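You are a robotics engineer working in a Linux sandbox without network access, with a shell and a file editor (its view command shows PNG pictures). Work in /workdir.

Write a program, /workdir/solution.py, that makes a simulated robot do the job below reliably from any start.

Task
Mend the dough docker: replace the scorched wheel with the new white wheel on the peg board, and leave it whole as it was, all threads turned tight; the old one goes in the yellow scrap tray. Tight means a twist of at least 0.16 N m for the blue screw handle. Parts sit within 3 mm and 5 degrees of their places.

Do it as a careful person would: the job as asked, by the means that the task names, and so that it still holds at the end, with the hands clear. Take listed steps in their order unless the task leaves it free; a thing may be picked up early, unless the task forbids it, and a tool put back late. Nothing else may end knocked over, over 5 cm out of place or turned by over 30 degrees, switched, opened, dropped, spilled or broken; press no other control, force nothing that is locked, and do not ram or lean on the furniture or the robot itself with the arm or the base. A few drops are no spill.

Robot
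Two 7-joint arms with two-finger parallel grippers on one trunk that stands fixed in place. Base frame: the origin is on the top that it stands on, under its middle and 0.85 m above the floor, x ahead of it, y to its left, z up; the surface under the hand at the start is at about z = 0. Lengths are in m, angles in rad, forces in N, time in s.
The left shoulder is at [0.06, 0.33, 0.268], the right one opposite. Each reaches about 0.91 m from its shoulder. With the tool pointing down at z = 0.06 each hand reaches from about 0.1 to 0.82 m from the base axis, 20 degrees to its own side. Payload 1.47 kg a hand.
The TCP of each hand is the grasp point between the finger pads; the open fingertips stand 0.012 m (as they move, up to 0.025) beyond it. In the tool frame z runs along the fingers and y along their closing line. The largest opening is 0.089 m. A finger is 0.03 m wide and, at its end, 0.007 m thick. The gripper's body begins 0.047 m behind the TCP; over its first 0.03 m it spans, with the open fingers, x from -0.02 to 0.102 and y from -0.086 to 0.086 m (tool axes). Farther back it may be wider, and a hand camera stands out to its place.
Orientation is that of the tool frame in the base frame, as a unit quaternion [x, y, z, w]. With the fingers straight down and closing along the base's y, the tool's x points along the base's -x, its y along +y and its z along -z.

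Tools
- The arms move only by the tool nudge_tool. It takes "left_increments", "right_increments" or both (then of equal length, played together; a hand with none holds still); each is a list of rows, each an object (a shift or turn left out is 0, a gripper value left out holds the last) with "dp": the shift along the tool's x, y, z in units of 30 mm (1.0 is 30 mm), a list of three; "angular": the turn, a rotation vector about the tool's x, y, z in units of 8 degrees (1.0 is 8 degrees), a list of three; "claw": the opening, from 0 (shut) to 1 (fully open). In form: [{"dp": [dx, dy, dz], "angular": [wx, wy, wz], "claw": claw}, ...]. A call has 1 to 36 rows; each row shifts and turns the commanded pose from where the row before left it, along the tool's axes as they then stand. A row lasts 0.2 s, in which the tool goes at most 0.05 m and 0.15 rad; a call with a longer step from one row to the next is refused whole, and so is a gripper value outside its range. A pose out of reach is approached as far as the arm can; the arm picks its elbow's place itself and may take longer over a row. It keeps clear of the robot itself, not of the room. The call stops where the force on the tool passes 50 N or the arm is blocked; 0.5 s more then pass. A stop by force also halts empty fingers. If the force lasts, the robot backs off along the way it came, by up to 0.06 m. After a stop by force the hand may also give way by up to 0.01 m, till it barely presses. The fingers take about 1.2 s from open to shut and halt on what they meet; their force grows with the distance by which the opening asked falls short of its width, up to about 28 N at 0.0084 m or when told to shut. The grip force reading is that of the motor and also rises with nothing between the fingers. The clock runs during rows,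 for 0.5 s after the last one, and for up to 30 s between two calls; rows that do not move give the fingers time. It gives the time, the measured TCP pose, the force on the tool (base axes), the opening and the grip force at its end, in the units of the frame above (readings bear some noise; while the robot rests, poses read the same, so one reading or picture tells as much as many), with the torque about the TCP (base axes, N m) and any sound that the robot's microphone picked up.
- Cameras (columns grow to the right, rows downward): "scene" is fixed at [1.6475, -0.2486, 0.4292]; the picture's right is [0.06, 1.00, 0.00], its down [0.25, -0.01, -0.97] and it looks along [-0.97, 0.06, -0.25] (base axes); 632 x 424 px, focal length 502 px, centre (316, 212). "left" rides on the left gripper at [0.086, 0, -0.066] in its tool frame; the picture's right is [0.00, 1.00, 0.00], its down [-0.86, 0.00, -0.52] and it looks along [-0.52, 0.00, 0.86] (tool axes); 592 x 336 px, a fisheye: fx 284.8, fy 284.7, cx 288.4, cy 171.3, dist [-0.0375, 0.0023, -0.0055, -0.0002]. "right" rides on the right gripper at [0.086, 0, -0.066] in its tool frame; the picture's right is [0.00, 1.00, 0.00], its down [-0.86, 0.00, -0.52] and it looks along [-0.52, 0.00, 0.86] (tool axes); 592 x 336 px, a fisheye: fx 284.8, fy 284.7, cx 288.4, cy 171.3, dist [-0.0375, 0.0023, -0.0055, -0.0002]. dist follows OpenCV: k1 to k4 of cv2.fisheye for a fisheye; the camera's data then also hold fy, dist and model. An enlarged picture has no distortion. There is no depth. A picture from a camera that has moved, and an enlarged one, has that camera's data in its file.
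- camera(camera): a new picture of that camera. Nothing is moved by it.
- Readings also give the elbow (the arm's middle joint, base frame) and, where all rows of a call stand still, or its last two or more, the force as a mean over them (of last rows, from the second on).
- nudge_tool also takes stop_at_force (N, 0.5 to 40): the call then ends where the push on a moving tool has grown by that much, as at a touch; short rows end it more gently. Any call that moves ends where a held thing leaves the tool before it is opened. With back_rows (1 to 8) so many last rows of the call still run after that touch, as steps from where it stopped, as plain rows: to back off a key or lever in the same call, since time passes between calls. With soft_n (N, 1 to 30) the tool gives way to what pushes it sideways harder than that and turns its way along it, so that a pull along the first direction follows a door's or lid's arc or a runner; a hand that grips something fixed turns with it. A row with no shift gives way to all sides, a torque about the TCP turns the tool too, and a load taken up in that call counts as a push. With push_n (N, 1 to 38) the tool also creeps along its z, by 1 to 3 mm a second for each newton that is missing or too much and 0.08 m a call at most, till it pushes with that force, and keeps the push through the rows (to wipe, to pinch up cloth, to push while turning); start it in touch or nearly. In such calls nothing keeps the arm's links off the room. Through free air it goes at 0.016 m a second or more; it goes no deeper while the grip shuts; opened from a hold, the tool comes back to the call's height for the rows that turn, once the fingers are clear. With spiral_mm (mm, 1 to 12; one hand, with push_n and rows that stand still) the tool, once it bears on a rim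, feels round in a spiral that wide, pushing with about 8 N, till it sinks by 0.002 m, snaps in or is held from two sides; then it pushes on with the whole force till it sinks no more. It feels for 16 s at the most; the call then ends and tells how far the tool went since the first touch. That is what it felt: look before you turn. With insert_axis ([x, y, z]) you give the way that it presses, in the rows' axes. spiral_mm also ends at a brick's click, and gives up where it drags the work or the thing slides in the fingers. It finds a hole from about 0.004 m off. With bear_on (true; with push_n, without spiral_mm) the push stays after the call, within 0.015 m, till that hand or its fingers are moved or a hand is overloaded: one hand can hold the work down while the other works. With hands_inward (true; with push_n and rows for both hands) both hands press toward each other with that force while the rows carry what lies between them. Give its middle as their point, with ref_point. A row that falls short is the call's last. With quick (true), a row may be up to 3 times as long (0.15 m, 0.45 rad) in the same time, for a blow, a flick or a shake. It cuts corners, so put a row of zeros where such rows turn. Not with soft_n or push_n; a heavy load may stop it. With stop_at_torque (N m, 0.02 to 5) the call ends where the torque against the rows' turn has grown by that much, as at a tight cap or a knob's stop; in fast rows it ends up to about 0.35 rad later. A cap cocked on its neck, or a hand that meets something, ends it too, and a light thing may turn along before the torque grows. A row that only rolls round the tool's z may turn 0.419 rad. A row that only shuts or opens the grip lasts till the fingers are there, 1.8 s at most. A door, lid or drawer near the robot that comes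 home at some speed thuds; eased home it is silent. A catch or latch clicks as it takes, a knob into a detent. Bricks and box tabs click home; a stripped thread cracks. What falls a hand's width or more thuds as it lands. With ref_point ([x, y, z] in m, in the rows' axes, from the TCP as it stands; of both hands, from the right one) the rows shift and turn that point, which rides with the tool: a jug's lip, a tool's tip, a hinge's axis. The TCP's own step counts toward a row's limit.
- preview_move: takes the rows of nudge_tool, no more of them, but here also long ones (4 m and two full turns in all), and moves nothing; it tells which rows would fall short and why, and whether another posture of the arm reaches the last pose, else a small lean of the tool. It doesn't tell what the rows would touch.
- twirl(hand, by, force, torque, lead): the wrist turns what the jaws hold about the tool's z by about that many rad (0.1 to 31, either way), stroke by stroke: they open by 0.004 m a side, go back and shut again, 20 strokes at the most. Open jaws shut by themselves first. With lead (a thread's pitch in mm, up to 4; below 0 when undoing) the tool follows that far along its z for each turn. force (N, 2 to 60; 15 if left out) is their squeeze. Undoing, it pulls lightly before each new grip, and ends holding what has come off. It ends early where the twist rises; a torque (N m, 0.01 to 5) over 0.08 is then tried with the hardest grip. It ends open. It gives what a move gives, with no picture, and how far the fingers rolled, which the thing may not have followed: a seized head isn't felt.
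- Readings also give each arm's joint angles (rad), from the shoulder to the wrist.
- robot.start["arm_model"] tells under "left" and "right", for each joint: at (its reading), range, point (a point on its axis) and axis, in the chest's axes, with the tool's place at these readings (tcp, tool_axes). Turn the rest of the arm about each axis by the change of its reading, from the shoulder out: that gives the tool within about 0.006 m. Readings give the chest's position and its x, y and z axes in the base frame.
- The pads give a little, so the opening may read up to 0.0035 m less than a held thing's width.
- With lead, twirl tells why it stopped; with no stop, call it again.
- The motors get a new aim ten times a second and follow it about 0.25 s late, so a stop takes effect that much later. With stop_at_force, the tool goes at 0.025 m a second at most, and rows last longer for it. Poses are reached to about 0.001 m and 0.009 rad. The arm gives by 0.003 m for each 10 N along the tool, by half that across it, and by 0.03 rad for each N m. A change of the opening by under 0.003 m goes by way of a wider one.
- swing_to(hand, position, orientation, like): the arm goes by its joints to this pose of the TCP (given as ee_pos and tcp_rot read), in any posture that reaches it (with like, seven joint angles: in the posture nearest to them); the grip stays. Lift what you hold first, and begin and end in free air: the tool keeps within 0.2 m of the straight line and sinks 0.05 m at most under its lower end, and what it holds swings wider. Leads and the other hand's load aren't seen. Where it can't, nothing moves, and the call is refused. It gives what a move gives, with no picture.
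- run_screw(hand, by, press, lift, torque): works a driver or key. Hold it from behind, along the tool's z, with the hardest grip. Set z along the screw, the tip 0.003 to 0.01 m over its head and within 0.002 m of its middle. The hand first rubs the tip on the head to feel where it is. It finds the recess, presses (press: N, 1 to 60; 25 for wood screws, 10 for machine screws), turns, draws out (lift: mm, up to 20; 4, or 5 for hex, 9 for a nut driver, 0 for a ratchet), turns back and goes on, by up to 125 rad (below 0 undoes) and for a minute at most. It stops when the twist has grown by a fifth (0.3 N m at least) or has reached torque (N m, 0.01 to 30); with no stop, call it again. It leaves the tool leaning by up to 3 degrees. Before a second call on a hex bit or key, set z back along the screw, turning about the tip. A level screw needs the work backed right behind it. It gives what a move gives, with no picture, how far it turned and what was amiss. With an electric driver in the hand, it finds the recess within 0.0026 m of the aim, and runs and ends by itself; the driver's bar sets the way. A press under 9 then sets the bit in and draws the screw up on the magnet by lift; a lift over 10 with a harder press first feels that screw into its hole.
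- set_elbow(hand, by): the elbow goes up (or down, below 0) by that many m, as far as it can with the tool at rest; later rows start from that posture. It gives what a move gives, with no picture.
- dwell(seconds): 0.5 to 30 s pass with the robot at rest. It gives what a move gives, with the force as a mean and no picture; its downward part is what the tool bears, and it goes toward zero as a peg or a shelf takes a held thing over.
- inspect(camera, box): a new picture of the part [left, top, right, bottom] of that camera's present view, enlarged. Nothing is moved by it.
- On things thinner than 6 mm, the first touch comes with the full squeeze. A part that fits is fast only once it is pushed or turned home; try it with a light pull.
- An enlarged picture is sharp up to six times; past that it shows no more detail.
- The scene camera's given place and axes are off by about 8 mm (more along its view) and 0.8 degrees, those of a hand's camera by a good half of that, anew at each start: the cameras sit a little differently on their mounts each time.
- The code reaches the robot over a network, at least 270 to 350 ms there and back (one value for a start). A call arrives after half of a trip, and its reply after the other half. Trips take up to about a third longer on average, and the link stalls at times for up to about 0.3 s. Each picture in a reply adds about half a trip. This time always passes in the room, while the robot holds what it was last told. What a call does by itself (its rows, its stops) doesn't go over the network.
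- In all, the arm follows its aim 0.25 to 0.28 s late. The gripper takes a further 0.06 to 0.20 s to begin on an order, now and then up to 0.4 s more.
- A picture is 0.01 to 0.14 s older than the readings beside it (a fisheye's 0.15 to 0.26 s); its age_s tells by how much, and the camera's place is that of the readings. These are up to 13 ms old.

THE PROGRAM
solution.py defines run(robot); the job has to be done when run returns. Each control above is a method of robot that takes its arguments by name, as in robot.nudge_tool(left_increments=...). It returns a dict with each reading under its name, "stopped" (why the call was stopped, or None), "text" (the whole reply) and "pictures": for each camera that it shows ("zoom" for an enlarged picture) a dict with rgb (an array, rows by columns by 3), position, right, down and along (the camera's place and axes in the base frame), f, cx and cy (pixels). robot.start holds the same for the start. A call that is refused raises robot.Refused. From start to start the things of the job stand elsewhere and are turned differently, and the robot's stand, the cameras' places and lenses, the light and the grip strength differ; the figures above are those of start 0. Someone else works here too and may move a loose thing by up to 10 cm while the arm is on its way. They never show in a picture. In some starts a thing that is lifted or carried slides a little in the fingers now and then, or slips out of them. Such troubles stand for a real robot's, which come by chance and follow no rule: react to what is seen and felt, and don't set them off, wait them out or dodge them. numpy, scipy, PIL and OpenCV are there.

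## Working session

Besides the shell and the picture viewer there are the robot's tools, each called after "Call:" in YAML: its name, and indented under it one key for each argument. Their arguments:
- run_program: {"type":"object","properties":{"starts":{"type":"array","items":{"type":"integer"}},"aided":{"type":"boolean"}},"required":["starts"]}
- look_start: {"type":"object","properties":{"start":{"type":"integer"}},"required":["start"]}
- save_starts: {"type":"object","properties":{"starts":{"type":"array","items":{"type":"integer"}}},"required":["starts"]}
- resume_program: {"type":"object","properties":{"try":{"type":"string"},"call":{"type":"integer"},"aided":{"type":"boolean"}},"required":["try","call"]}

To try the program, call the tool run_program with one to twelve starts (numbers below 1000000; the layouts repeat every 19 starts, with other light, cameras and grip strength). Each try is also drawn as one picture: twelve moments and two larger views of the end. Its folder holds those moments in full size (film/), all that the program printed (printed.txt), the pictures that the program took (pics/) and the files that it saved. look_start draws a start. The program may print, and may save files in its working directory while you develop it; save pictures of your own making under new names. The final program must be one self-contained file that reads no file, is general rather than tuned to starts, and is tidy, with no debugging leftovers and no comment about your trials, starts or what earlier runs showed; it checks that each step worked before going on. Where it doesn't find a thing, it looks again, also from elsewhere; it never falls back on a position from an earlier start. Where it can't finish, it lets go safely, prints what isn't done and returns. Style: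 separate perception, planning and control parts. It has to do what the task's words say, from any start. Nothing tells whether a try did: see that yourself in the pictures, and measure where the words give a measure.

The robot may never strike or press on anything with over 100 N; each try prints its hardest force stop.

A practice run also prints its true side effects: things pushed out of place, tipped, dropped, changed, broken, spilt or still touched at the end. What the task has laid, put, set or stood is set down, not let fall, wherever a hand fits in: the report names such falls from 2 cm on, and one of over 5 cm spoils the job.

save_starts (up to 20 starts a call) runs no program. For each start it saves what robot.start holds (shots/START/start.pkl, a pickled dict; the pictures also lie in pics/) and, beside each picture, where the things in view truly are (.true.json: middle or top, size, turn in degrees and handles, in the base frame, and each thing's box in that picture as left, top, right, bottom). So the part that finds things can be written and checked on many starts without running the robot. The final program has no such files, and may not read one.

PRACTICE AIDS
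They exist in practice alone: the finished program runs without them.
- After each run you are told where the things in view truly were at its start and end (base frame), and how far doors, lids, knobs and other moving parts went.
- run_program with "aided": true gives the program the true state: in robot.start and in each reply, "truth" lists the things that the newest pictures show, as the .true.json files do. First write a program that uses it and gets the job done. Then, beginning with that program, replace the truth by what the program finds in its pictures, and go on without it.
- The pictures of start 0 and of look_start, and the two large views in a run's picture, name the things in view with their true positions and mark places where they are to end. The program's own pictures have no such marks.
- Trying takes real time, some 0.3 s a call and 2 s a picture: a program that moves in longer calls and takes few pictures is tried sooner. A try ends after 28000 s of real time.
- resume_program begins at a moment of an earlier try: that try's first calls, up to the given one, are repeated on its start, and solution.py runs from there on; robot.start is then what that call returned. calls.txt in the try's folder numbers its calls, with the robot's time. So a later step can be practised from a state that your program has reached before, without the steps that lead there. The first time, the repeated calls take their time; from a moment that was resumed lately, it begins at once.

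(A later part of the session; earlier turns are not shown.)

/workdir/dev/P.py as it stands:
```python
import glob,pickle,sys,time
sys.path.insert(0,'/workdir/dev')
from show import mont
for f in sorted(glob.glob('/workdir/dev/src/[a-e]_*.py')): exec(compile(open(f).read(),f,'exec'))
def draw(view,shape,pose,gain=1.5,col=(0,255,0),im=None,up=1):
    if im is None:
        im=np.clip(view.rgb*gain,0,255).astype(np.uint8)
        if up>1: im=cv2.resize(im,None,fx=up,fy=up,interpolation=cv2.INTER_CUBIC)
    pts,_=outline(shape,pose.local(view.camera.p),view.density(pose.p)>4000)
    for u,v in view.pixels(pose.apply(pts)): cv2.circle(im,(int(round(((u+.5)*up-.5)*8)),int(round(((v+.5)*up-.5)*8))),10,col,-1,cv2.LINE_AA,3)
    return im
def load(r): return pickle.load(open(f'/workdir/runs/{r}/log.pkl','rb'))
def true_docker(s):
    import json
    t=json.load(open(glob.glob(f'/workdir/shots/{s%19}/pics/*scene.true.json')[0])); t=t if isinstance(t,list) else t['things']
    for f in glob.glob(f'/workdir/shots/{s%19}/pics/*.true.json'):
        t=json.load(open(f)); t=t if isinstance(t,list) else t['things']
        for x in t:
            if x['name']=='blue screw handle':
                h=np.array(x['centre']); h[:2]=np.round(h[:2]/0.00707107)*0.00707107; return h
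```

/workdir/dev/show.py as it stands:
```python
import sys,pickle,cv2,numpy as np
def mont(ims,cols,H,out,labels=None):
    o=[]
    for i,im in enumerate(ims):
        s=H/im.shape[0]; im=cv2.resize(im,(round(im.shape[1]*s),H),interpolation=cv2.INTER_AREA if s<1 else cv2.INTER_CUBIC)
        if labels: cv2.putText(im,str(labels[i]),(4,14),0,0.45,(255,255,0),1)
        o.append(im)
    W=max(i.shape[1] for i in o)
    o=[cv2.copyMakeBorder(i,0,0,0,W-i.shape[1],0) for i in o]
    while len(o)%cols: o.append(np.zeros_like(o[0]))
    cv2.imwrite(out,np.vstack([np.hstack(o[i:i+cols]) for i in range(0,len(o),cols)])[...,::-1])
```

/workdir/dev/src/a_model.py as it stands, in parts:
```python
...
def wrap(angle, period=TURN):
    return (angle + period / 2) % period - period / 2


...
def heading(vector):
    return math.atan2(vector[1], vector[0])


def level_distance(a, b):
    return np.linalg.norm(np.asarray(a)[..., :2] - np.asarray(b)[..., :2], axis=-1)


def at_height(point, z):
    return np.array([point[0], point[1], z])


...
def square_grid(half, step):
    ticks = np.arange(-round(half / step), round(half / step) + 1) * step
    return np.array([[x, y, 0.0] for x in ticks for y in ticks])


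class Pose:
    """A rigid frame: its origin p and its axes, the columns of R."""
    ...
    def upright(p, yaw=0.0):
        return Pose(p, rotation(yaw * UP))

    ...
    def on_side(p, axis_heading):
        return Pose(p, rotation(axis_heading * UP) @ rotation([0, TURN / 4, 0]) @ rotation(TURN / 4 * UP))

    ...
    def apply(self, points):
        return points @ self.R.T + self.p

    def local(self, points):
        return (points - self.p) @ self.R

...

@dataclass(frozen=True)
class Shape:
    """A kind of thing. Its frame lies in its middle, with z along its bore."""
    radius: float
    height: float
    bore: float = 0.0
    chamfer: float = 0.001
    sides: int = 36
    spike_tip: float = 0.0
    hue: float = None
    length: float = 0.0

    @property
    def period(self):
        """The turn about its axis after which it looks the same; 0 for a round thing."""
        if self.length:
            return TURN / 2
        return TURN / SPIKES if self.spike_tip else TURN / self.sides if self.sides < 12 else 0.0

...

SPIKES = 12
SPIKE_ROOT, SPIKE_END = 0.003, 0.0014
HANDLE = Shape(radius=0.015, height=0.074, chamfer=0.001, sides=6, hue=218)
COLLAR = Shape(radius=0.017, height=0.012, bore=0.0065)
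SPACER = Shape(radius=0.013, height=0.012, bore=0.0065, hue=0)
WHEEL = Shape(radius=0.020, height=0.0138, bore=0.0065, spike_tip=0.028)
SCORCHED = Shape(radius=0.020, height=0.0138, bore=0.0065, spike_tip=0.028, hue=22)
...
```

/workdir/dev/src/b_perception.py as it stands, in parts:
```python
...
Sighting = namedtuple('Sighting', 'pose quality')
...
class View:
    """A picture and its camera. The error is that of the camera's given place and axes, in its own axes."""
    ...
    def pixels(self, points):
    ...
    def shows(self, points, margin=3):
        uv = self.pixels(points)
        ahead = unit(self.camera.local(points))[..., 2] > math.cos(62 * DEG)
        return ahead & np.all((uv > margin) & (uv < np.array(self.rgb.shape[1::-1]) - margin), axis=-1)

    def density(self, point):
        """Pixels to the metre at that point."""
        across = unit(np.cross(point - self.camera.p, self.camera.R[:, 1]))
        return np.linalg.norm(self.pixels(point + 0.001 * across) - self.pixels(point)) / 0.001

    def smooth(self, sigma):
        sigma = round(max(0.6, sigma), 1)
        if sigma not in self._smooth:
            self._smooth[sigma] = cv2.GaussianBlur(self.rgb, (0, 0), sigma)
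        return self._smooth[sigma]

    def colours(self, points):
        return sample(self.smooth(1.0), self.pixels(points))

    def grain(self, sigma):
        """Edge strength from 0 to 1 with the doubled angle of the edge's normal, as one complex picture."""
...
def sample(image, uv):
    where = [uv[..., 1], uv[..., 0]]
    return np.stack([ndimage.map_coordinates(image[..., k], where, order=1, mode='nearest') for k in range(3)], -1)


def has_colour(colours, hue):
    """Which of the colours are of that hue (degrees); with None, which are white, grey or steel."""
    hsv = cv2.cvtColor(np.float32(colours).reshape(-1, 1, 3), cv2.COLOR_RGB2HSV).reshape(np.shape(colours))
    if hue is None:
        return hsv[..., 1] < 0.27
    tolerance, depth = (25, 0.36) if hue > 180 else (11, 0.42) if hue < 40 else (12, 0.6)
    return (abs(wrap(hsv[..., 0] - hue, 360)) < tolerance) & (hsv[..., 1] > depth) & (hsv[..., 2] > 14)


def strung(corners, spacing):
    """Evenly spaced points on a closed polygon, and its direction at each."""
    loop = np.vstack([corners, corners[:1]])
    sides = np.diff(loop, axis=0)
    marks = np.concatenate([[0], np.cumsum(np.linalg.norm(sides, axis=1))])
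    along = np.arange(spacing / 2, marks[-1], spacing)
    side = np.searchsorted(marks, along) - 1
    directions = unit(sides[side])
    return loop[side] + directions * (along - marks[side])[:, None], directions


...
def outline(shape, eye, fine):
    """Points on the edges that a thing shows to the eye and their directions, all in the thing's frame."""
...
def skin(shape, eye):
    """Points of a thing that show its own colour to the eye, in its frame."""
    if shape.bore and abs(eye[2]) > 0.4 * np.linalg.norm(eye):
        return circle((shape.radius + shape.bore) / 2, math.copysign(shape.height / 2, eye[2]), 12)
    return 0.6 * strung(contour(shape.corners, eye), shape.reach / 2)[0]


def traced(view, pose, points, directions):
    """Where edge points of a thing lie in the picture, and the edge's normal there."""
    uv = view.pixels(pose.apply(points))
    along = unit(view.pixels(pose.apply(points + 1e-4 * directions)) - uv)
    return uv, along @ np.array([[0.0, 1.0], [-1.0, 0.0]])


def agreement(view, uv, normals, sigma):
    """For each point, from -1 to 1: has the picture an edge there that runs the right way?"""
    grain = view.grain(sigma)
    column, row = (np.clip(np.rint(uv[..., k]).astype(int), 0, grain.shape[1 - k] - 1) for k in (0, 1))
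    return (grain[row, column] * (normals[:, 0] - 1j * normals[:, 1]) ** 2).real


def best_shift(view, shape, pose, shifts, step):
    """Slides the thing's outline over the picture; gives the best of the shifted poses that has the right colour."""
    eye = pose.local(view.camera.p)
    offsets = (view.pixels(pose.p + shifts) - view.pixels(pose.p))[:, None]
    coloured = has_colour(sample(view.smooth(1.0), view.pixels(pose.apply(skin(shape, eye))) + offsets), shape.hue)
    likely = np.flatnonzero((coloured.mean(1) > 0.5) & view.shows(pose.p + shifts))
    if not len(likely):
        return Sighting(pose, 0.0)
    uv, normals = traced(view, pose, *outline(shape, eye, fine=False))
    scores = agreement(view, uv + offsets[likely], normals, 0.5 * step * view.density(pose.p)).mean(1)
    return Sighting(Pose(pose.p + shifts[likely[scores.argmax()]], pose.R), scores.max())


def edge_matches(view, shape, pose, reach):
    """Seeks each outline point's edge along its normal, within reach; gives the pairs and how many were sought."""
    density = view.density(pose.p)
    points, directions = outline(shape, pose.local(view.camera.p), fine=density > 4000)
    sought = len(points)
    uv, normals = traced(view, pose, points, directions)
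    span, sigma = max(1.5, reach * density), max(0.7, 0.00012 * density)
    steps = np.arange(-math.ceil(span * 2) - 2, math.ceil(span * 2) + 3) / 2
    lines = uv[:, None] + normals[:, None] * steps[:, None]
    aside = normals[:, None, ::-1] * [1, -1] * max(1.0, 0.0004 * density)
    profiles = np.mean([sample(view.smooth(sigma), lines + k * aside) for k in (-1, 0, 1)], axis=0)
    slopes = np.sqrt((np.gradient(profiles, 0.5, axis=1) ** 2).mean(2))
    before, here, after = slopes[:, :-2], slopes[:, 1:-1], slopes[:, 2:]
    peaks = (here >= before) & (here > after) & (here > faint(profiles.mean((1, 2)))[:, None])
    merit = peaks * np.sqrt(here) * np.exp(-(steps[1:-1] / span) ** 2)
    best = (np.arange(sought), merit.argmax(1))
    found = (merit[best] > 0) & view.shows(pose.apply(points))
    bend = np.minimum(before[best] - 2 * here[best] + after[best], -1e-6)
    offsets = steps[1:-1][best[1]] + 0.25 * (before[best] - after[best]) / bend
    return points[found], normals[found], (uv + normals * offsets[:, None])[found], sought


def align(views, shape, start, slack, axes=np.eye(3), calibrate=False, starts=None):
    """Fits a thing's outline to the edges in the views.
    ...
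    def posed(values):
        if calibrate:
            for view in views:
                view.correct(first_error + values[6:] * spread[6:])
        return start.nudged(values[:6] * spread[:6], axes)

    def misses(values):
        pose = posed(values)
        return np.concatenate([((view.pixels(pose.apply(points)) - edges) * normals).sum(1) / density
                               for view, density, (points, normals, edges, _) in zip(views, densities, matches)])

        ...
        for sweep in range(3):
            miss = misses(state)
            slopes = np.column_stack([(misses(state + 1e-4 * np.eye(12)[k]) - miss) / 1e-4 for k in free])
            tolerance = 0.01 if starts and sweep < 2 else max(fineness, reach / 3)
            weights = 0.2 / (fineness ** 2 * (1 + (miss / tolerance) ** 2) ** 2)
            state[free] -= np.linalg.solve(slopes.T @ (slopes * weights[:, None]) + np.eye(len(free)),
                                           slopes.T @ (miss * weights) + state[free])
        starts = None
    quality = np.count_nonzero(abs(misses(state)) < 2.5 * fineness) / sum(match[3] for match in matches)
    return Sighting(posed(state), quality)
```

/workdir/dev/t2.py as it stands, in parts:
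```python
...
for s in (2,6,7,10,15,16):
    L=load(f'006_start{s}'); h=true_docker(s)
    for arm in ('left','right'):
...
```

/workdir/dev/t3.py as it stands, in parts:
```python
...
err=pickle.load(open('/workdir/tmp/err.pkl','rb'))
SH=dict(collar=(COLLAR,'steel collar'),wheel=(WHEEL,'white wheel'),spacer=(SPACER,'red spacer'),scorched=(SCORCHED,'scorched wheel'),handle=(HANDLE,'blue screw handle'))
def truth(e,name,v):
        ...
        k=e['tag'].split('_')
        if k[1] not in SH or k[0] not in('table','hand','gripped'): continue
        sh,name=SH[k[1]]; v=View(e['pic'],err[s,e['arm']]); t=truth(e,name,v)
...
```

View /workdir/tmp/m.png

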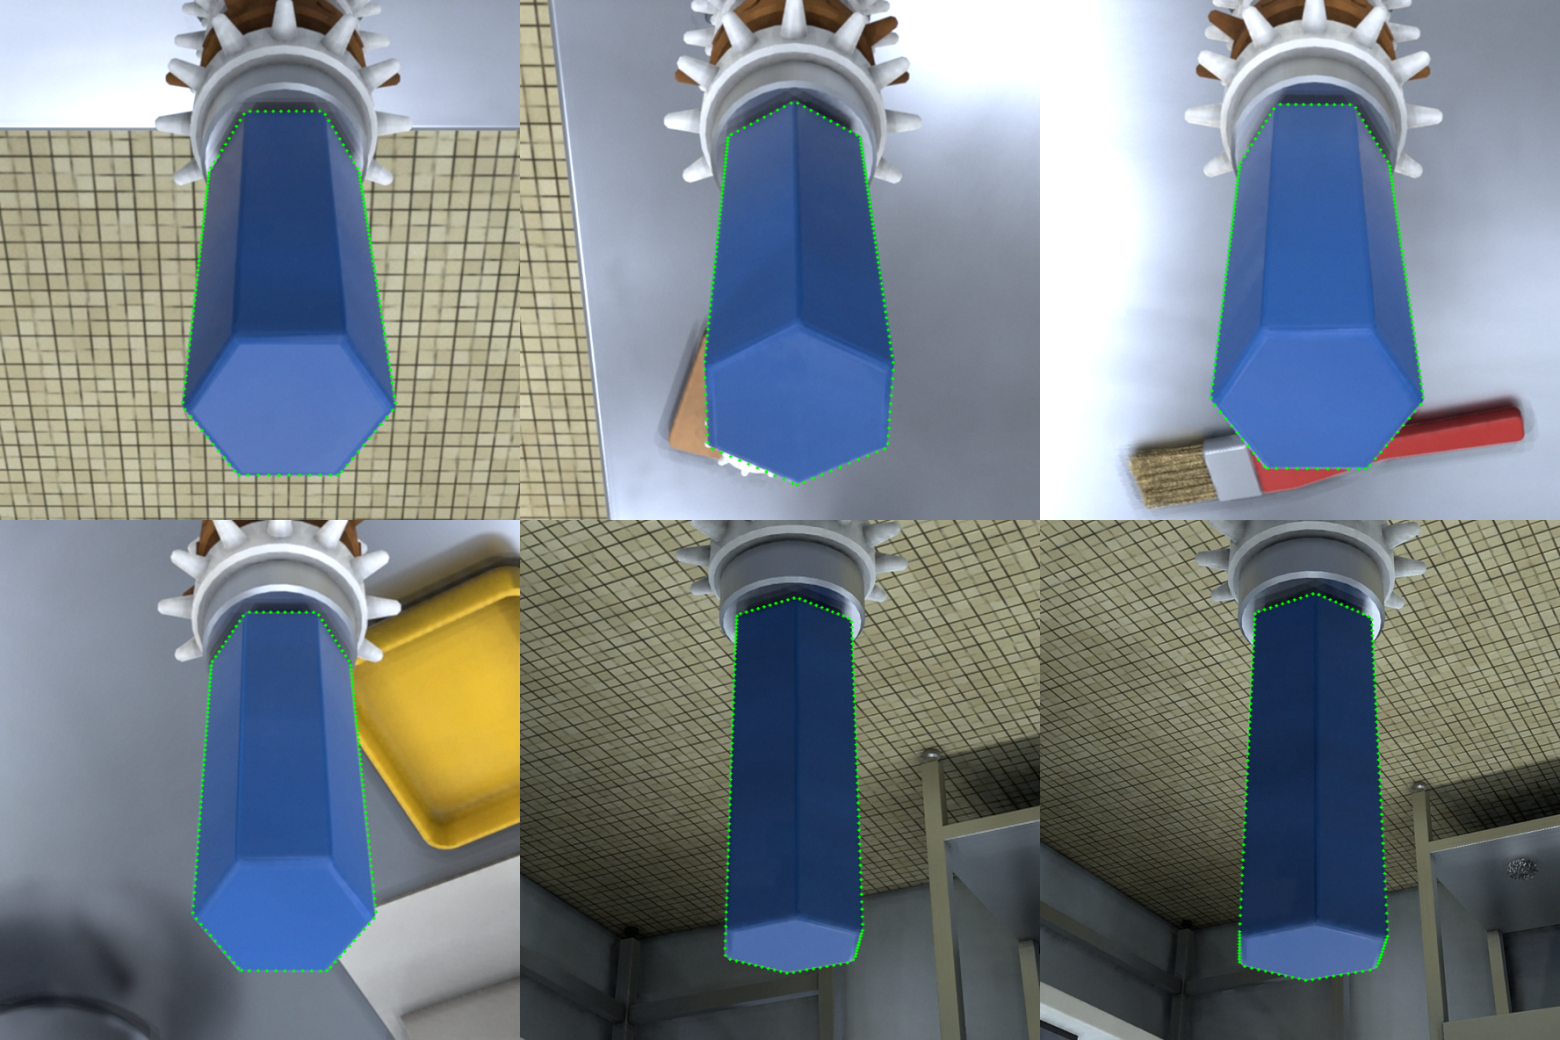

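```bash
cd /workdir/dev; sed -i "s/if k\[1\] not in SH/if len(k)<2 or k[1] not in SH/" t3.py; cat > t4.py <<'E'
from P import *
from dataclasses import replace
err=pickle.load(open('/workdir/tmp/err.pkl','rb'))
SH=dict(collar=(COLLAR,'steel collar'),wheel=(WHEEL,'white wheel'),spacer=(SPACER,'red spacer'))
def truth(e,name,v):
    c=[t for t in e['truth'] if t['name']==name]
    return min(c,key=lambda t:np.linalg.norm(np.array(t['centre'])-e['p'])) if c else None
for n,(sh,name) in SH.items():
  for tag in ('table','hand'):
    prof=[]
    rr=np.arange(0.005,sh.radius+0.002,0.00005)
    for s in (6,7,10,15,16):
        e=[e for e in load(f'007_start{s}') if e['tag']==tag+'_'+n][0]; v=View(e['pic'],err[s,'left']); t=truth(e,name,v)
        p0=Pose.upright(t['centre'],t['yaw']*DEG)
        c=best_shift(v,sh,p0,square_grid(0.005,0.0005),0.001); a=align([v],sh,c.pose,[.003,.003,.003,.01,.01,.1])
        eye=a.pose.local(v.camera.p); e0=heading(eye); o=[]
        for ang in (0,90,180,270):
            A=e0+np.linspace(ang-15,ang+15,21)*DEG
            P=np.stack([rr[:,None]*np.cos(A),rr[:,None]*np.sin(A),np.full((len(rr),21),sh.height/2)],-1)
            col=sample(v.smooth(0.6),v.pixels(a.pose.apply(P))).mean(1)
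            o.append(np.sqrt((np.gradient(col,axis=0)**2).mean(1)))
        prof.append(o)
    m=np.mean(prof,0)
    print(n,tag,'tan view',round(np.hypot(*eye[:2])/(eye[2]-sh.height/2),2))
    for ang,g in zip((0,90,180,270),m):
        print('   ',ang,[(round(rr[i]*1e3,2),round(float(g[i]),1)) for i in range(1,len(rr)-1) if g[i]>g[i-1] and g[i]>=g[i+1] and g[i]>0.45])
E
python3 t4.py | sed 's/np.float64//g'
```

```text
collar table tan view 0.57
    0 [((5.95), 4.8), ((6.45), 13.2), ((15.95), 9.9), ((17.4), 3.8)]
    90 [((5.5), 2.4), ((6.55), 14.4), ((16.05), 16.0), ((16.9), 8.8), ((17.9), 0.7), ((18.4), 1.8), ((18.75), 1.6)]
    180 [((5.2), 4.2), ((6.8), 9.7), ((7.2), 0.5), ((16.25), 11.0), ((16.65), 6.3), ((18.55), 0.8), ((18.7), 0.8), ((18.8), 0.8)]
    270 [((5.6), 2.6), ((6.65), 12.5), ((16.15), 12.0), ((17.05), 1.5), ((18.65), 1.1)]
collar hand tan view 1.06
    0 [((5.2), 3.3), ((6.05), 3.7), ((6.55), 14.2), ((15.95), 10.8), ((17.8), 6.7)]
    90 [((5.5), 1.9), ((6.6), 24.7), ((10.0), 0.5), ((10.4), 0.6), ((10.6), 0.5), ((10.85), 0.5), ((11.5), 0.7), ((12.15), 0.7), ((12.35), 0.7), ((13.05), 0.9), ((14.95), 1.8), ((15.25), 1.6), ((15.4), 1.6), ((16.0), 12.1), ((16.4), 1.4)]
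    180 [((6.6), 13.4), ((16.0), 9.5), ((17.8), 1.1), ((18.05), 0.6), ((18.15), 0.5), ((18.3), 0.6), ((18.4), 0.5), ((18.7), 0.5)]
    270 [((5.6), 2.7), ((6.6), 17.4), ((15.0), 1.1), ((16.0), 18.1), ((16.45), 1.3), ((18.75), 0.7)]
wheel table tan view 0.57
    0 [((5.3), 0.8), ((5.4), 0.8), ((6.1), 13.4), ((6.75), 2.6), ((18.55), 5.6), ((20.4), 5.7), ((21.2), 0.5)]
    90 [((5.5), 5.1), ((6.9), 4.4), ((18.7), 3.4), ((19.85), 4.2), ((20.35), 0.6), ((20.75), 0.5), ((21.7), 1.0)]
    180 [((7.0), 5.2), ((18.85), 1.1), ((19.2), 2.0), ((21.5), 0.6)]
    270 [((5.5), 6.0), ((6.9), 3.8), ((18.7), 3.4), ((19.85), 5.3)]
wheel hand tan view 1.1
    0 [((6.55), 15.7), ((18.4), 4.1), ((20.8), 3.5)]
    90 [((5.3), 4.0), ((6.9), 4.1), ((18.75), 8.7), ((19.45), 1.5), ((19.75), 1.7), ((20.0), 1.0), ((20.3), 0.6), ((20.65), 1.1), ((20.95), 1.2), ((21.45), 0.6), ((21.85), 1.0)]
    180 [((7.15), 7.2), ((18.95), 4.0), ((19.65), 0.6), ((19.95), 0.6), ((20.05), 0.6), ((21.6), 0.5), ((21.8), 0.7)]
    270 [((5.35), 4.9), ((6.9), 3.3), ((18.75), 8.3), ((19.55), 3.0), ((19.9), 1.0), ((20.1), 0.5), ((20.95), 0.5), ((21.2), 1.0), ((21.3), 1.1), ((21.6), 1.2)]
spacer table tan view 0.58
    0 [((5.1), 0.6), ((6.05), 5.0), ((6.55), 2.4), ((12.0), 3.2), ((13.45), 2.3)]
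    90 [((5.45), 2.0), ((6.6), 3.4), ((12.0), 2.8), ((12.85), 10.0), ((13.95), 0.5), ((14.45), 1.4)]
    180 [((6.6), 3.6), ((12.35), 7.2), ((14.2), 0.7), ((14.3), 0.7), ((14.5), 0.7)]
    270 [((5.5), 2.2), ((6.6), 3.3), ((12.0), 3.0), ((12.9), 4.5), ((14.55), 1.0), ((14.7), 1.0)]
spacer hand tan view 1.05
    0 [((5.1), 2.4), ((5.3), 2.5), ((5.55), 1.1), ((5.7), 0.8), ((6.25), 2.2), ((6.55), 1.9), ((11.95), 1.8), ((13.85), 0.5)]
    90 [((5.3), 0.7), ((5.4), 0.7), ((6.6), 2.5), ((7.5), 1.2), ((8.05), 0.5), ((8.3), 0.5), ((8.7), 1.0), ((10.55), 0.5), ((10.95), 0.5), ((12.0), 1.8), ((12.35), 0.8), ((12.6), 0.7), ((12.9), 0.7), ((13.95), 0.6), ((14.05), 0.6), ((14.65), 0.8)]
    180 [((6.6), 3.2), ((7.4), 0.7), ((7.55), 0.8), ((7.75), 0.8), ((7.95), 0.9), ((11.95), 1.9), ((12.25), 0.6), ((12.6), 0.7), ((12.85), 0.6), ((13.15), 1.0), ((13.5), 0.9), ((13.8), 0.7), ((14.1), 1.1), ((14.5), 0.8)]
    270 [((5.3), 0.9), ((5.4), 0.9), ((6.6), 2.2), ((10.0), 0.9), ((10.35), 0.8), ((10.85), 0.6), ((12.0), 3.6), ((12.3), 0.8), ((14.2), 0.8), ((14.6), 0.7)]
```

```bash
cd /workdir/dev; sed -i 's/bore=0.0065, spike_tip/bore=0.0056, chamfer=0.0013, spike_tip/; s/bore=0.0065/bore=0.0056/' src/a_model.py; python3 t3.py | sort -k2,2 -s | grep -v _full
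```

```text
6 gripped_collar       0.73 0.91 [-0.5 -0.6  0.9] [-0.1  0.1] 2.7 0
7 gripped_collar       0.72 0.87 [-0.2  0.5  1.2] [ 0.  -0.2] 3.9 0
10 gripped_collar       0.75 0.93 [0.3 0.2 0.8] [-0.   0.2] 3.2 0
15 gripped_collar       0.74 0.87 [ 0.6 -0.2  1.1] [-0.  -0.2] 5.7 0
16 gripped_collar       0.73 0.88 [ 0.5 -0.5  0.9] [-0.  -0.1] 3.4 0
6 gripped_scorched     0.52 0.81 [-0.8  0.1  0.5] [-0.   0.2] 0.3 0
7 gripped_scorched     0.46 0.71 [-1.7  0.3  0.6] [-0.1 -0.3] 0.4 0
10 gripped_scorched     0.46 0.69 [-0.3  1.   0.5] [0.1 0.1] 0.4 0
15 gripped_scorched     0.54 0.79 [ 0.8 -0.1  0.7] [0.1 0.4] 0.2 0
16 gripped_scorched     0.43 0.7 [ 0.9 -0.7  0.6] [ 0.1 -0.6] -0.1 1
6 gripped_spacer       0.57 0.8 [-0.2 -0.8  0.2] [ 0.3 -0.1] -0.3 0
7 gripped_spacer       0.34 0.43 [-0.1 -1.3  1.7] [ 1.4 -0.4] 1.2 0
10 gripped_spacer       0.38 0.47 [-1.1  0.1  0.5] [-1.1 -0.6] 0.5 0
15 gripped_spacer       0.41 0.8 [ 0.4 -0.2  0.3] [-0.  -0.2] -1.1 0
16 gripped_spacer       0.31 0.35 [-0.9 -1.1  0.8] [-0.1 -0.6] -1.9 0
6 gripped_wheel        0.58 0.9 [-0.  -0.3  1.2] [-0.3  0.3] -0.1 0
7 gripped_wheel        0.59 0.86 [-0.3  0.5  1.7] [-0.3  0.1] 0.2 0
10 gripped_wheel        0.55 0.88 [-0.6  0.7  1.2] [ 0.4 -0. ] 0.1 0
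15 gripped_wheel        0.57 0.89 [0.1 0.1 1.3] [ 0.2 -0.2] -0.7 0
16 gripped_wheel        0.6 0.84 [ 0.7 -0.6  1.4] [-0.2  0.1] 0.1 0
6 hand_collar          0.84 0.94 [ 0.1 -0.3  0.3] [-0.  0.] 4.7 0
7 hand_collar          0.8 0.88 [-0.6  0.6  0.7] [-0.1 -0.3] 2.9 0
10 hand_collar          0.8 0.91 [-0.3  0.6  0.7] [-0.   0.1] 5.0 0
15 hand_collar          0.83 0.94 [0.4 0.1 1. ] [-0.1 -0.2] 3.9 0
16 hand_collar          0.79 0.9 [0.8 0.4 0.9] [-0.1 -0.1] 4.5 0
6 hand_handle          0.86 0.97 [ 0.8 -2.4 -1. ] [ 0.9 -1. ] -0.4 0
7 hand_handle          0.85 0.99 [ 0.8  0.3 -0.2] [ 0.6 -0.5] 0.6 0
10 hand_handle          0.86 0.97 [ 0.9 -0.1 -0.2] [ 0.7 -0.8] -0.4 0
15 hand_handle          0.84 0.87 [ 0.1 -1.  -1. ] [-0.1 -1.3] 0.7 0
16 hand_handle          0.82 0.93 [ 1.1 -0.9 -0.1] [ 0.2 -0.4] 0.6 0
6 hand_scorched        0.64 0.89 [-1.  -0.2  1.2] [-0.1  0.2] 0.0 0
7 hand_scorched        0.63 0.87 [-1.3  1.   1. ] [-0.1 -0.3] 0.3 0
10 hand_scorched        0.64 0.85 [-0.1  0.4  1.1] [0.1 0.1] 0.4 0
15 hand_scorched        0.66 0.89 [0.2 0.3 1.3] [0.1 0.3] 0.3 0
16 hand_scorched        0.62 0.87 [ 0.5 -0.2  1.4] [ 0.1 -0.6] -0.3 1
6 hand_spacer          0.82 0.89 [ 0.2 -0.1  0.3] [ 0.3 -0. ] -0.4 0
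7 hand_spacer          0.33 0.36 [-3.3 -1.5  2.4] [0.1 0.2] -2.1 0
10 hand_spacer          0.39 0.42 [-0.3 -2.6  2.6] [0.2 0.4] -1.2 0
15 hand_spacer          0.79 0.89 [ 0.7 -0.3  0.7] [ 0.  -0.2] -0.7 0
16 hand_spacer          0.4 0.39 [-1.  -1.1  1.6] [-0.7  0.2] -1.1 0
6 hand_wheel           0.7 0.97 [-0.7 -0.4  1.2] [-0.3  0.3] -0.1 0
7 hand_wheel           0.67 0.95 [-0.2 -0.1  1.3] [-0.3  0.2] 0.2 0
10 hand_wheel           0.69 0.97 [-0.5  0.6  1.1] [0.4 0. ] 0.2 0
15 hand_wheel           0.66 0.97 [ 0.9 -0.   1. ] [ 0.3 -0.3] -0.7 0
16 hand_wheel           0.67 0.95 [ 0.6 -0.8  0.6] [-0.2  0.1] 0.1 0
6 table_collar         0.91 0.96 [-0.1 -0.8  0.7] [-0.2  0.1] -0.1 0
7 table_collar         0.92 0.88 [-0.3  0.8  1.1] [-0.3 -0.2] -2.1 0
10 table_collar         0.93 0.92 [-0.9  0.   0.6] [-0.2  0.1] -1.6 0
15 table_collar         0.9 0.98 [ 0.9 -0.2  0.8] [-0.3 -0.2] -1.3 0
16 table_collar         0.9 0.84 [0.7 0.1 0.6] [-0.5  0.1] -2.5 0
6 table_handle         0.92 0.94 [-0.8 -1.   0.6] [-0.1 -0.1] -0.5 0
7 table_handle         0.94 0.99 [-0.7  0.8  1.1] [-0.1 -0.3] 0.3 0
10 table_handle         0.93 0.96 [-0.2  1.   0.6] [-0.1 -0.2] -0.0 0
15 table_handle         0.94 0.95 [ 0.9 -0.4  1.2] [-0.2 -0.4] -0.6 0
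16 table_handle         0.92 0.97 [ 1.1 -0.6  0.6] [-0.2 -0.2] -0.3 0
6 table_spacer         0.92 0.97 [-0.6 -1.3  0.6] [-0.   0.1] 0.5 0
7 table_spacer         0.92 0.94 [-0.2  0.9  0.8] [-0.2 -0.3] -0.4 0
10 table_spacer         0.9 1.0 [-0.2  0.9  0.5] [-0.3 -0. ] 0.7 0
15 table_spacer         0.9 0.98 [ 0.5 -0.2  0.7] [-0.4 -0.2] 0.2 0
16 table_spacer         0.88 0.94 [ 0.6 -0.5  0.2] [-0.3 -0.1] 0.2 0
6 table_wheel          0.8 0.98 [-0.7 -1.1  0.8] [0.  0.2] -0.3 0
7 table_wheel          0.83 0.97 [-0.9  0.1  1.3] [ 0.1 -0.1] 0.0 0
10 table_wheel          0.83 0.98 [-0.5  0.2  0.6] [0.1 0.1] 0.0 0
15 table_wheel          0.81 0.98 [-0.2 -0.5  1.3] [ 0.  -0.1] 0.2 0
16 table_wheel          0.8 0.93 [0.9 0.  0.9] [0.1 0.1] 0.1 0
```

View /workdir/tmp/m.png

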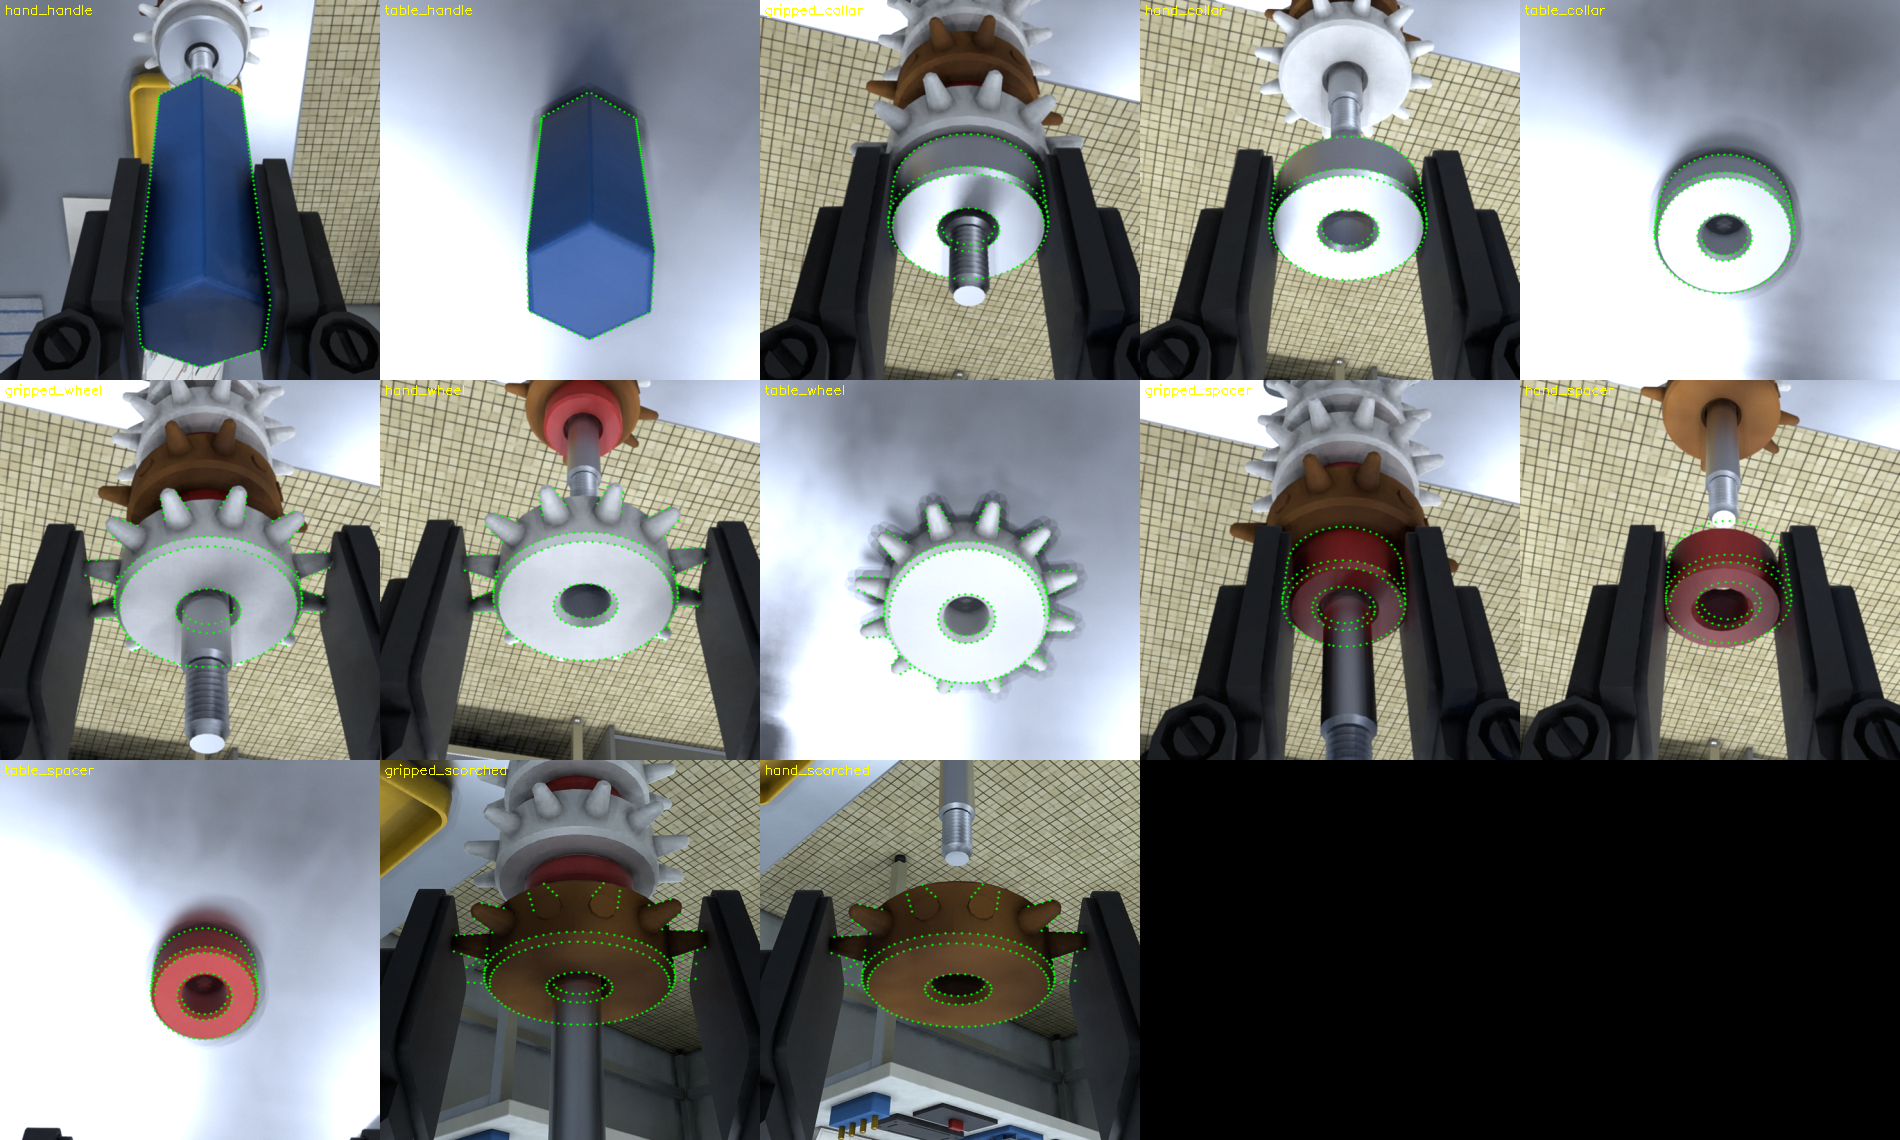

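```bash
cd /workdir/dev; cat > t5.py <<'E'
from P import *
err=pickle.load(open('/workdir/tmp/err.pkl','rb'))
# residual of each handle edge class
acc={}
for s in (6,7,10,15,16):
    h=true_docker(s)
    E=[(e,Pose.upright(h,135*DEG)) for e in load(f'006_start{s}') if e['tag']=='calib']
    for e in load(f'007_start{s}'):
        if e['tag'] in('hand_handle','table_handle'):
            t=[t for t in e['truth'] if 'handle' in t['name']][0]; E.append((e,Pose.upright(t['centre'],t['yaw']*DEG)))
    for e,p0 in E:
        v=View(e['pic'],err[s,e['arm']]); c=best_shift(v,HANDLE,p0,square_grid(0.003,0.0005),0.001)
        a=align([v],HANDLE,c.pose,[.003,.003,.001,.001,.001,.1])
        pts,n,ed,_=edge_matches(v,HANDLE,a.pose,0.0005); uv=v.pixels(a.pose.apply(pts)); mid=v.pixels(a.pose.p)
        out=np.sign(((uv-mid)*n).sum(1)); m=((ed-uv)*n).sum(1)*out/v.density(a.pose.p)*1e3
        for k,sel in (('top',pts[:,2]>0.0355),('bottom',pts[:,2]<-0.0355),('side hi',(pts[:,2]>0.005)&(pts[:,2]<.035)),('side lo',(pts[:,2]<-0.005)&(pts[:,2]>-.035))):
            acc.setdefault((e['tag'],e['arm'],k),[]).append(np.median(m[sel]))
for k,v in acc.items(): print(k,np.round(np.mean(v),2),np.round(np.std(v),2))
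# colours
SH=dict(collar=(COLLAR,'steel collar'),wheel=(WHEEL,'white wheel'),new=(WHEEL,'white wheel'),spacer=(SPACER,'red spacer'),scorched=(SCORCHED,'scorched wheel'),handle=(HANDLE,'blue screw handle'))
col={}
for r in glob.glob('/workdir/runs/00[78]_*'):
    s=int(r.split('start')[1])
    if s in(0,4,8,13): continue
    for e in load(r.split('/')[-1]):
        k=e['tag'].split('_')
        if len(k)<2 or k[1] not in SH or k[0] not in('table','hand','gripped','over','between','stack','again'): continue
        sh,name=SH[k[1]]; c=[t for t in e['truth'] if t['name']==name]
        if not c: continue
        tgt=e['p']-[0,0,0.09 if k[0] in('table','again','stack') else 0.017]
        t=min(c,key=lambda t:np.linalg.norm(np.array(t['centre'])-tgt))
        if t['tilt']>3: continue
        v=View(e['pic']); p0=Pose.upright(t['centre'],t['yaw']*DEG)
        hc=has_colour; has_colour=lambda c,h: np.ones(c.shape[:-1],bool)
        c=max((best_shift(v,sh,Pose(p0.p+z*UP,p0.R),square_grid(0.012,0.001),0.001) for z in(-.005,0,.005)),key=lambda c:c.quality); has_colour=hc
        if c.quality<0.45: continue
        rgb=v.colours(c.pose.apply(skin(sh,c.pose.local(v.camera.p)))); hsv=cv2.cvtColor(np.float32(rgb)[:,None],cv2.COLOR_RGB2HSV)[:,0]
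        col.setdefault(name,[]).append([np.median(wrap(hsv[:,0]-(sh.hue or 0),360)),np.median(hsv[:,1]),np.median(hsv[:,2])])
for n,v in col.items(): print(n,len(v),np.round(np.percentile(v,[0,5,50,95,100],axis=0).T,2).tolist())
E
python3 t5.py
```

```text
('calib', 'left', 'top') -0.01 0.02
('calib', 'left', 'bottom') -0.01 0.04
('calib', 'left', 'side hi') 0.0 0.03
('calib', 'left', 'side lo') 0.01 0.02
('calib', 'right', 'top') -0.01 0.01
('calib', 'right', 'bottom') -0.02 0.03
('calib', 'right', 'side hi') 0.02 0.02
('calib', 'right', 'side lo') 0.01 0.02
('hand_handle', 'left', 'top') -0.01 0.02
('hand_handle', 'left', 'bottom') 0.0 0.06
('hand_handle', 'left', 'side hi') -0.09 0.1
('hand_handle', 'left', 'side lo') 0.08 0.02
('table_handle', 'left', 'top') -0.02 0.01
('table_handle', 'left', 'bottom') -0.17 0.08
('table_handle', 'left', 'side hi') 0.03 0.0
('table_handle', 'left', 'side lo') 0.03 0.02
blue screw handle 42 [[-4.33, -3.64, -0.34, 2.18, 3.04], [0.52, 0.52, 0.6, 0.68, 0.71], [36.37, 39.04, 56.6, 75.87, 84.06]]
steel collar 64 [[-174.25, -168.59, -102.89, 169.3, 175.95], [0.02, 0.02, 0.05, 0.15, 0.16], [96.95, 107.51, 155.63, 198.38, 214.95]]
white wheel 76 [[-162.6, -156.98, 33.86, 92.71, 98.66], [0.02, 0.02, 0.08, 0.17, 0.18], [98.89, 110.31, 134.63, 163.96, 174.71]]
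red spacer 48 [[-3.42, -2.7, 2.35, 6.7, 7.86], [0.42, 0.44, 0.57, 0.65, 0.67], [51.22, 64.84, 98.84, 128.1, 136.56]]
scorched wheel 12 [[3.67, 4.15, 6.24, 8.15, 8.46], [0.53, 0.56, 0.63, 0.67, 0.67], [55.5, 58.81, 67.15, 99.52, 102.27]]
```

```bash
cd /workdir/dev; python3 - <<'E'
import re
a=open('src/a_model.py').read()
a=a.replace("    hue: float = None\n","    colour: tuple = GREY\n")
a=a.replace('''@dataclass(frozen=True)
class Shape:''','''Colour = namedtuple('Colour', 'hue spread palest deepest')
GREY = Colour(0, 180, 0.0, 0.27)
RED = Colour(3, 14, 0.28, 1.0)
BROWN = Colour(28, 11, 0.4, 1.0)
YELLOW = Colour(46, 10, 0.6, 1.0)
BLUE = Colour(218, 22, 0.34, 1.0)
SPIKES = 12
SPIKE_ROOT, SPIKE_END = 0.003, 0.0014


@dataclass(frozen=True)
class Shape:''')
a=a.replace("SPIKES = 12\nSPIKE_ROOT, SPIKE_END = 0.003, 0.0014\nHANDLE","HANDLE")
a=a.replace("chamfer=0.001, sides=6, hue=218","sides=6, colour=BLUE").replace("hue=0)","colour=RED)").replace("hue=22)","colour=BROWN)").replace("hue=45)","colour=YELLOW)")
open('src/a_model.py','w').write(a)
b=open('src/b_perception.py').read()
i=b.index('def has_colour'); j=b.index('def strung')
b=b[:i]+'''def has_colour(rgb, colour):
    hsv = cv2.cvtColor(np.float32(rgb).reshape(-1, 1, 3), cv2.COLOR_RGB2HSV).reshape(np.shape(rgb))
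    return ((abs(wrap(hsv[..., 0] - colour.hue, 360)) <= colour.spread) & (hsv[..., 1] >= colour.palest)
            & (hsv[..., 1] <= colour.deepest) & (hsv[..., 2] > 14))


'''+b[j:]
b=b.replace("shape.hue","shape.colour")
b=b.replace('''    quality = np.count_nonzero(abs(misses(state)) < 2.5 * fineness) / sum(match[3] for match in matches)
    return Sighting(posed(state), quality)
''','''    pose = posed(state)
    return Sighting(pose, min(likeness(view, shape, pose) for view in views))


def likeness(view, shape, pose):
    """How well the picture shows the thing's outline in that pose: 1 at best, about 0 by chance."""
    uv, normals = traced(view, pose, *outline(shape, pose.local(view.camera.p), fine=False))
    return float(agreement(view, uv, normals, 0.0003 * view.density(pose.p)).mean())


def sightings(view, shape, guesses, half, slack, axes=np.eye(3), count=3):
    """Seeks a thing up to half from each guess, in the plane of the first two axes; gives the best finds first."""
    step = float(np.clip(1.3 / view.density(guesses[0].p), 0.001, 0.0025))
    tile = min(half, 0.02)
    shifts = square_grid(tile, step) @ axes.T
    rough = []
    for offset in square_grid(half - tile, 2 * tile) @ axes.T:
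        probes = guesses[0].p + offset + square_grid(tile + shape.reach, 0.004) @ axes.T
        if half == tile or worth_a_look(view, shape, probes):
            rough += [best_shift(view, shape, Pose(guess.p + offset, guess.R), shifts, step) for guess in guesses]
    rough = sorted((found for found in rough if found.quality > 0.15), key=lambda found: -found.quality)
    chosen = []
    for found in rough:
        if len(chosen) < 2 * count and sum(np.linalg.norm(found.pose.p - c.pose.p) < 0.02 for c in chosen) < 2:
            chosen.append(found)
    return sorted((align([view], shape, found.pose, slack, axes) for found in chosen), key=lambda f: -f.quality)


def worth_a_look(view, shape, probes):
    probes = probes[view.shows(probes)]
    column, row = np.rint(view.pixels(probes)).astype(int).T
    return (len(probes) > 0 and np.count_nonzero(abs(view.grain(1.0)[row, column]) > 0.6) > 3
            and np.count_nonzero(has_colour(view.smooth(1.0)[row, column], shape.colour)) > 6)


def upright_guesses(shape, point):
    count = max(1, round(shape.period * shape.reach / 0.0035))
    return [Pose.upright(point, shape.period * k / count) for k in range(count)]


def fallen_guesses(shape, point):
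    """The poses of a ring that stands on its rim, or of the handle on its side, on the table at that point."""
    count = round(math.pi * max(shape.height / 2, shape.reach) / 0.0035)
    return [Pose.on_side(at_height(point, shape.width / 2), math.pi * k / count) for k in range(count)]
''')
b=b.replace('''    """Seeks each outline point's edge along its normal, within reach; gives the pairs and how many were sought."""''','''    """Seeks each outline point's edge along its normal, within reach; gives points, normals and the edges' pixels."""''')
b=b.replace("    sought = len(points)\n","").replace("np.arange(sought)","np.arange(len(points))").replace("[found], sought","[found]").replace("(points, normals, edges, _)","(points, normals, edges)")
open('src/b_perception.py','w').write(b)
E
cat > t6.py <<'E'
from P import *
# start pictures: handle; overviews: everything
for s in range(19):
    S=pickle.load(open(f'/workdir/shots/{s}/start.pkl','rb')); h=true_docker(s); t=time.time(); o=[]
    for n in ('left','right'):
        v=View(S['pictures'][n]); f=sightings(v,HANDLE,upright_guesses(HANDLE,[0.5,0,0.2665]),0.42,[.005,.005,.005,0,0,.1],count=2)
        o.append([(round(x.quality,2),round(float(level_distance(x.pose.p,h))*1e3)) for x in f])
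    print(s,o,round(time.time()-t,1))
E
python3 t6.py
```

```text
0 [[(0.64, 3), (0.63, 7), (0.48, 29), (0.47, 19)], [(0.73, 7), (0.72, 8), (0.33, 25), (0.3, 22)]] 1.4
1 [[(0.83, 5), (0.82, 5), (0.51, 17), (0.44, 17)], [(0.58, 9), (0.58, 9), (0.38, 24), (0.34, 21)]] 1.5
2 [[(0.56, 7), (0.53, 6), (0.19, 35)], [(0.28, 20), (0.26, 20)]] 1.2
3 [[(0.81, 6), (0.81, 5), (0.49, 19), (0.46, 27)], [(0.83, 4), (0.79, 3), (0.19, 399), (0.14, 412)]] 1.2
4 [[(0.84, 5), (0.82, 6), (0.58, 16), (0.55, 19)], [(0.79, 14), (0.79, 15), (0.7, 12), (0.67, 13)]] 1.2
5 [[(0.83, 8), (0.82, 7)], [(0.81, 7), (0.75, 4), (0.2, 408), (0.17, 407)]] 1.4
6 [[(0.81, 11), (0.74, 2)], [(0.74, 4), (0.73, 4), (0.54, 36), (0.43, 24)]] 1.3
7 [[(0.8, 8), (0.75, 9)], [(0.67, 3), (0.63, 1), (0.19, 348), (0.17, 353)]] 1.5
8 [[(0.61, 10), (0.59, 2), (0.51, 16), (0.41, 74)], [(0.17, 305), (0.16, 304), (0.14, 267), (0.13, 263)]] 1.2
9 [[(0.79, 9), (0.79, 10), (0.37, 32), (0.36, 30)], [(0.68, 4), (0.67, 6), (0.47, 17), (0.36, 32)]] 1.4
10 [[(0.83, 4), (0.81, 11), (0.62, 27), (0.56, 28)], [(0.8, 8), (0.78, 4), (0.74, 17), (0.55, 22)]] 1.5
11 [[(0.82, 1), (0.62, 3), (0.54, 14), (0.33, 40)], [(0.82, 8), (0.76, 4), (0.13, 334), (0.1, 49)]] 1.4
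12 [[(0.82, 8), (0.8, 13), (0.68, 15), (0.65, 15)], []] 1.1
13 [[(0.79, 5), (0.72, 6), (0.66, 20), (0.43, 27)], [(0.65, 7), (0.65, 13), (0.38, 22), (0.35, 23)]] 1.2
14 [[(0.8, 6), (0.79, 6), (0.73, 21), (0.69, 26)], []] 1.0
15 [[(0.84, 3), (0.76, 3)], [(0.87, 6), (0.74, 4), (0.22, 43), (0.2, 45)]] 1.2
16 [[(0.76, 2), (0.74, 2), (0.44, 25), (0.41, 22)], [(0.75, 11), (0.66, 13), (0.34, 18), (0.33, 20)]] 1.5
17 [[(0.85, 11), (0.85, 9), (0.65, 15), (0.61, 13)], [(0.4, 9), (0.39, 11), (0.19, 319), (0.17, 323)]] 1.6
18 [[(0.84, 8), (0.82, 11), (0.3, 32), (0.3, 32)], [(0.74, 4), (0.52, 9), (0.49, 10), (0.25, 58)]] 1.4
```

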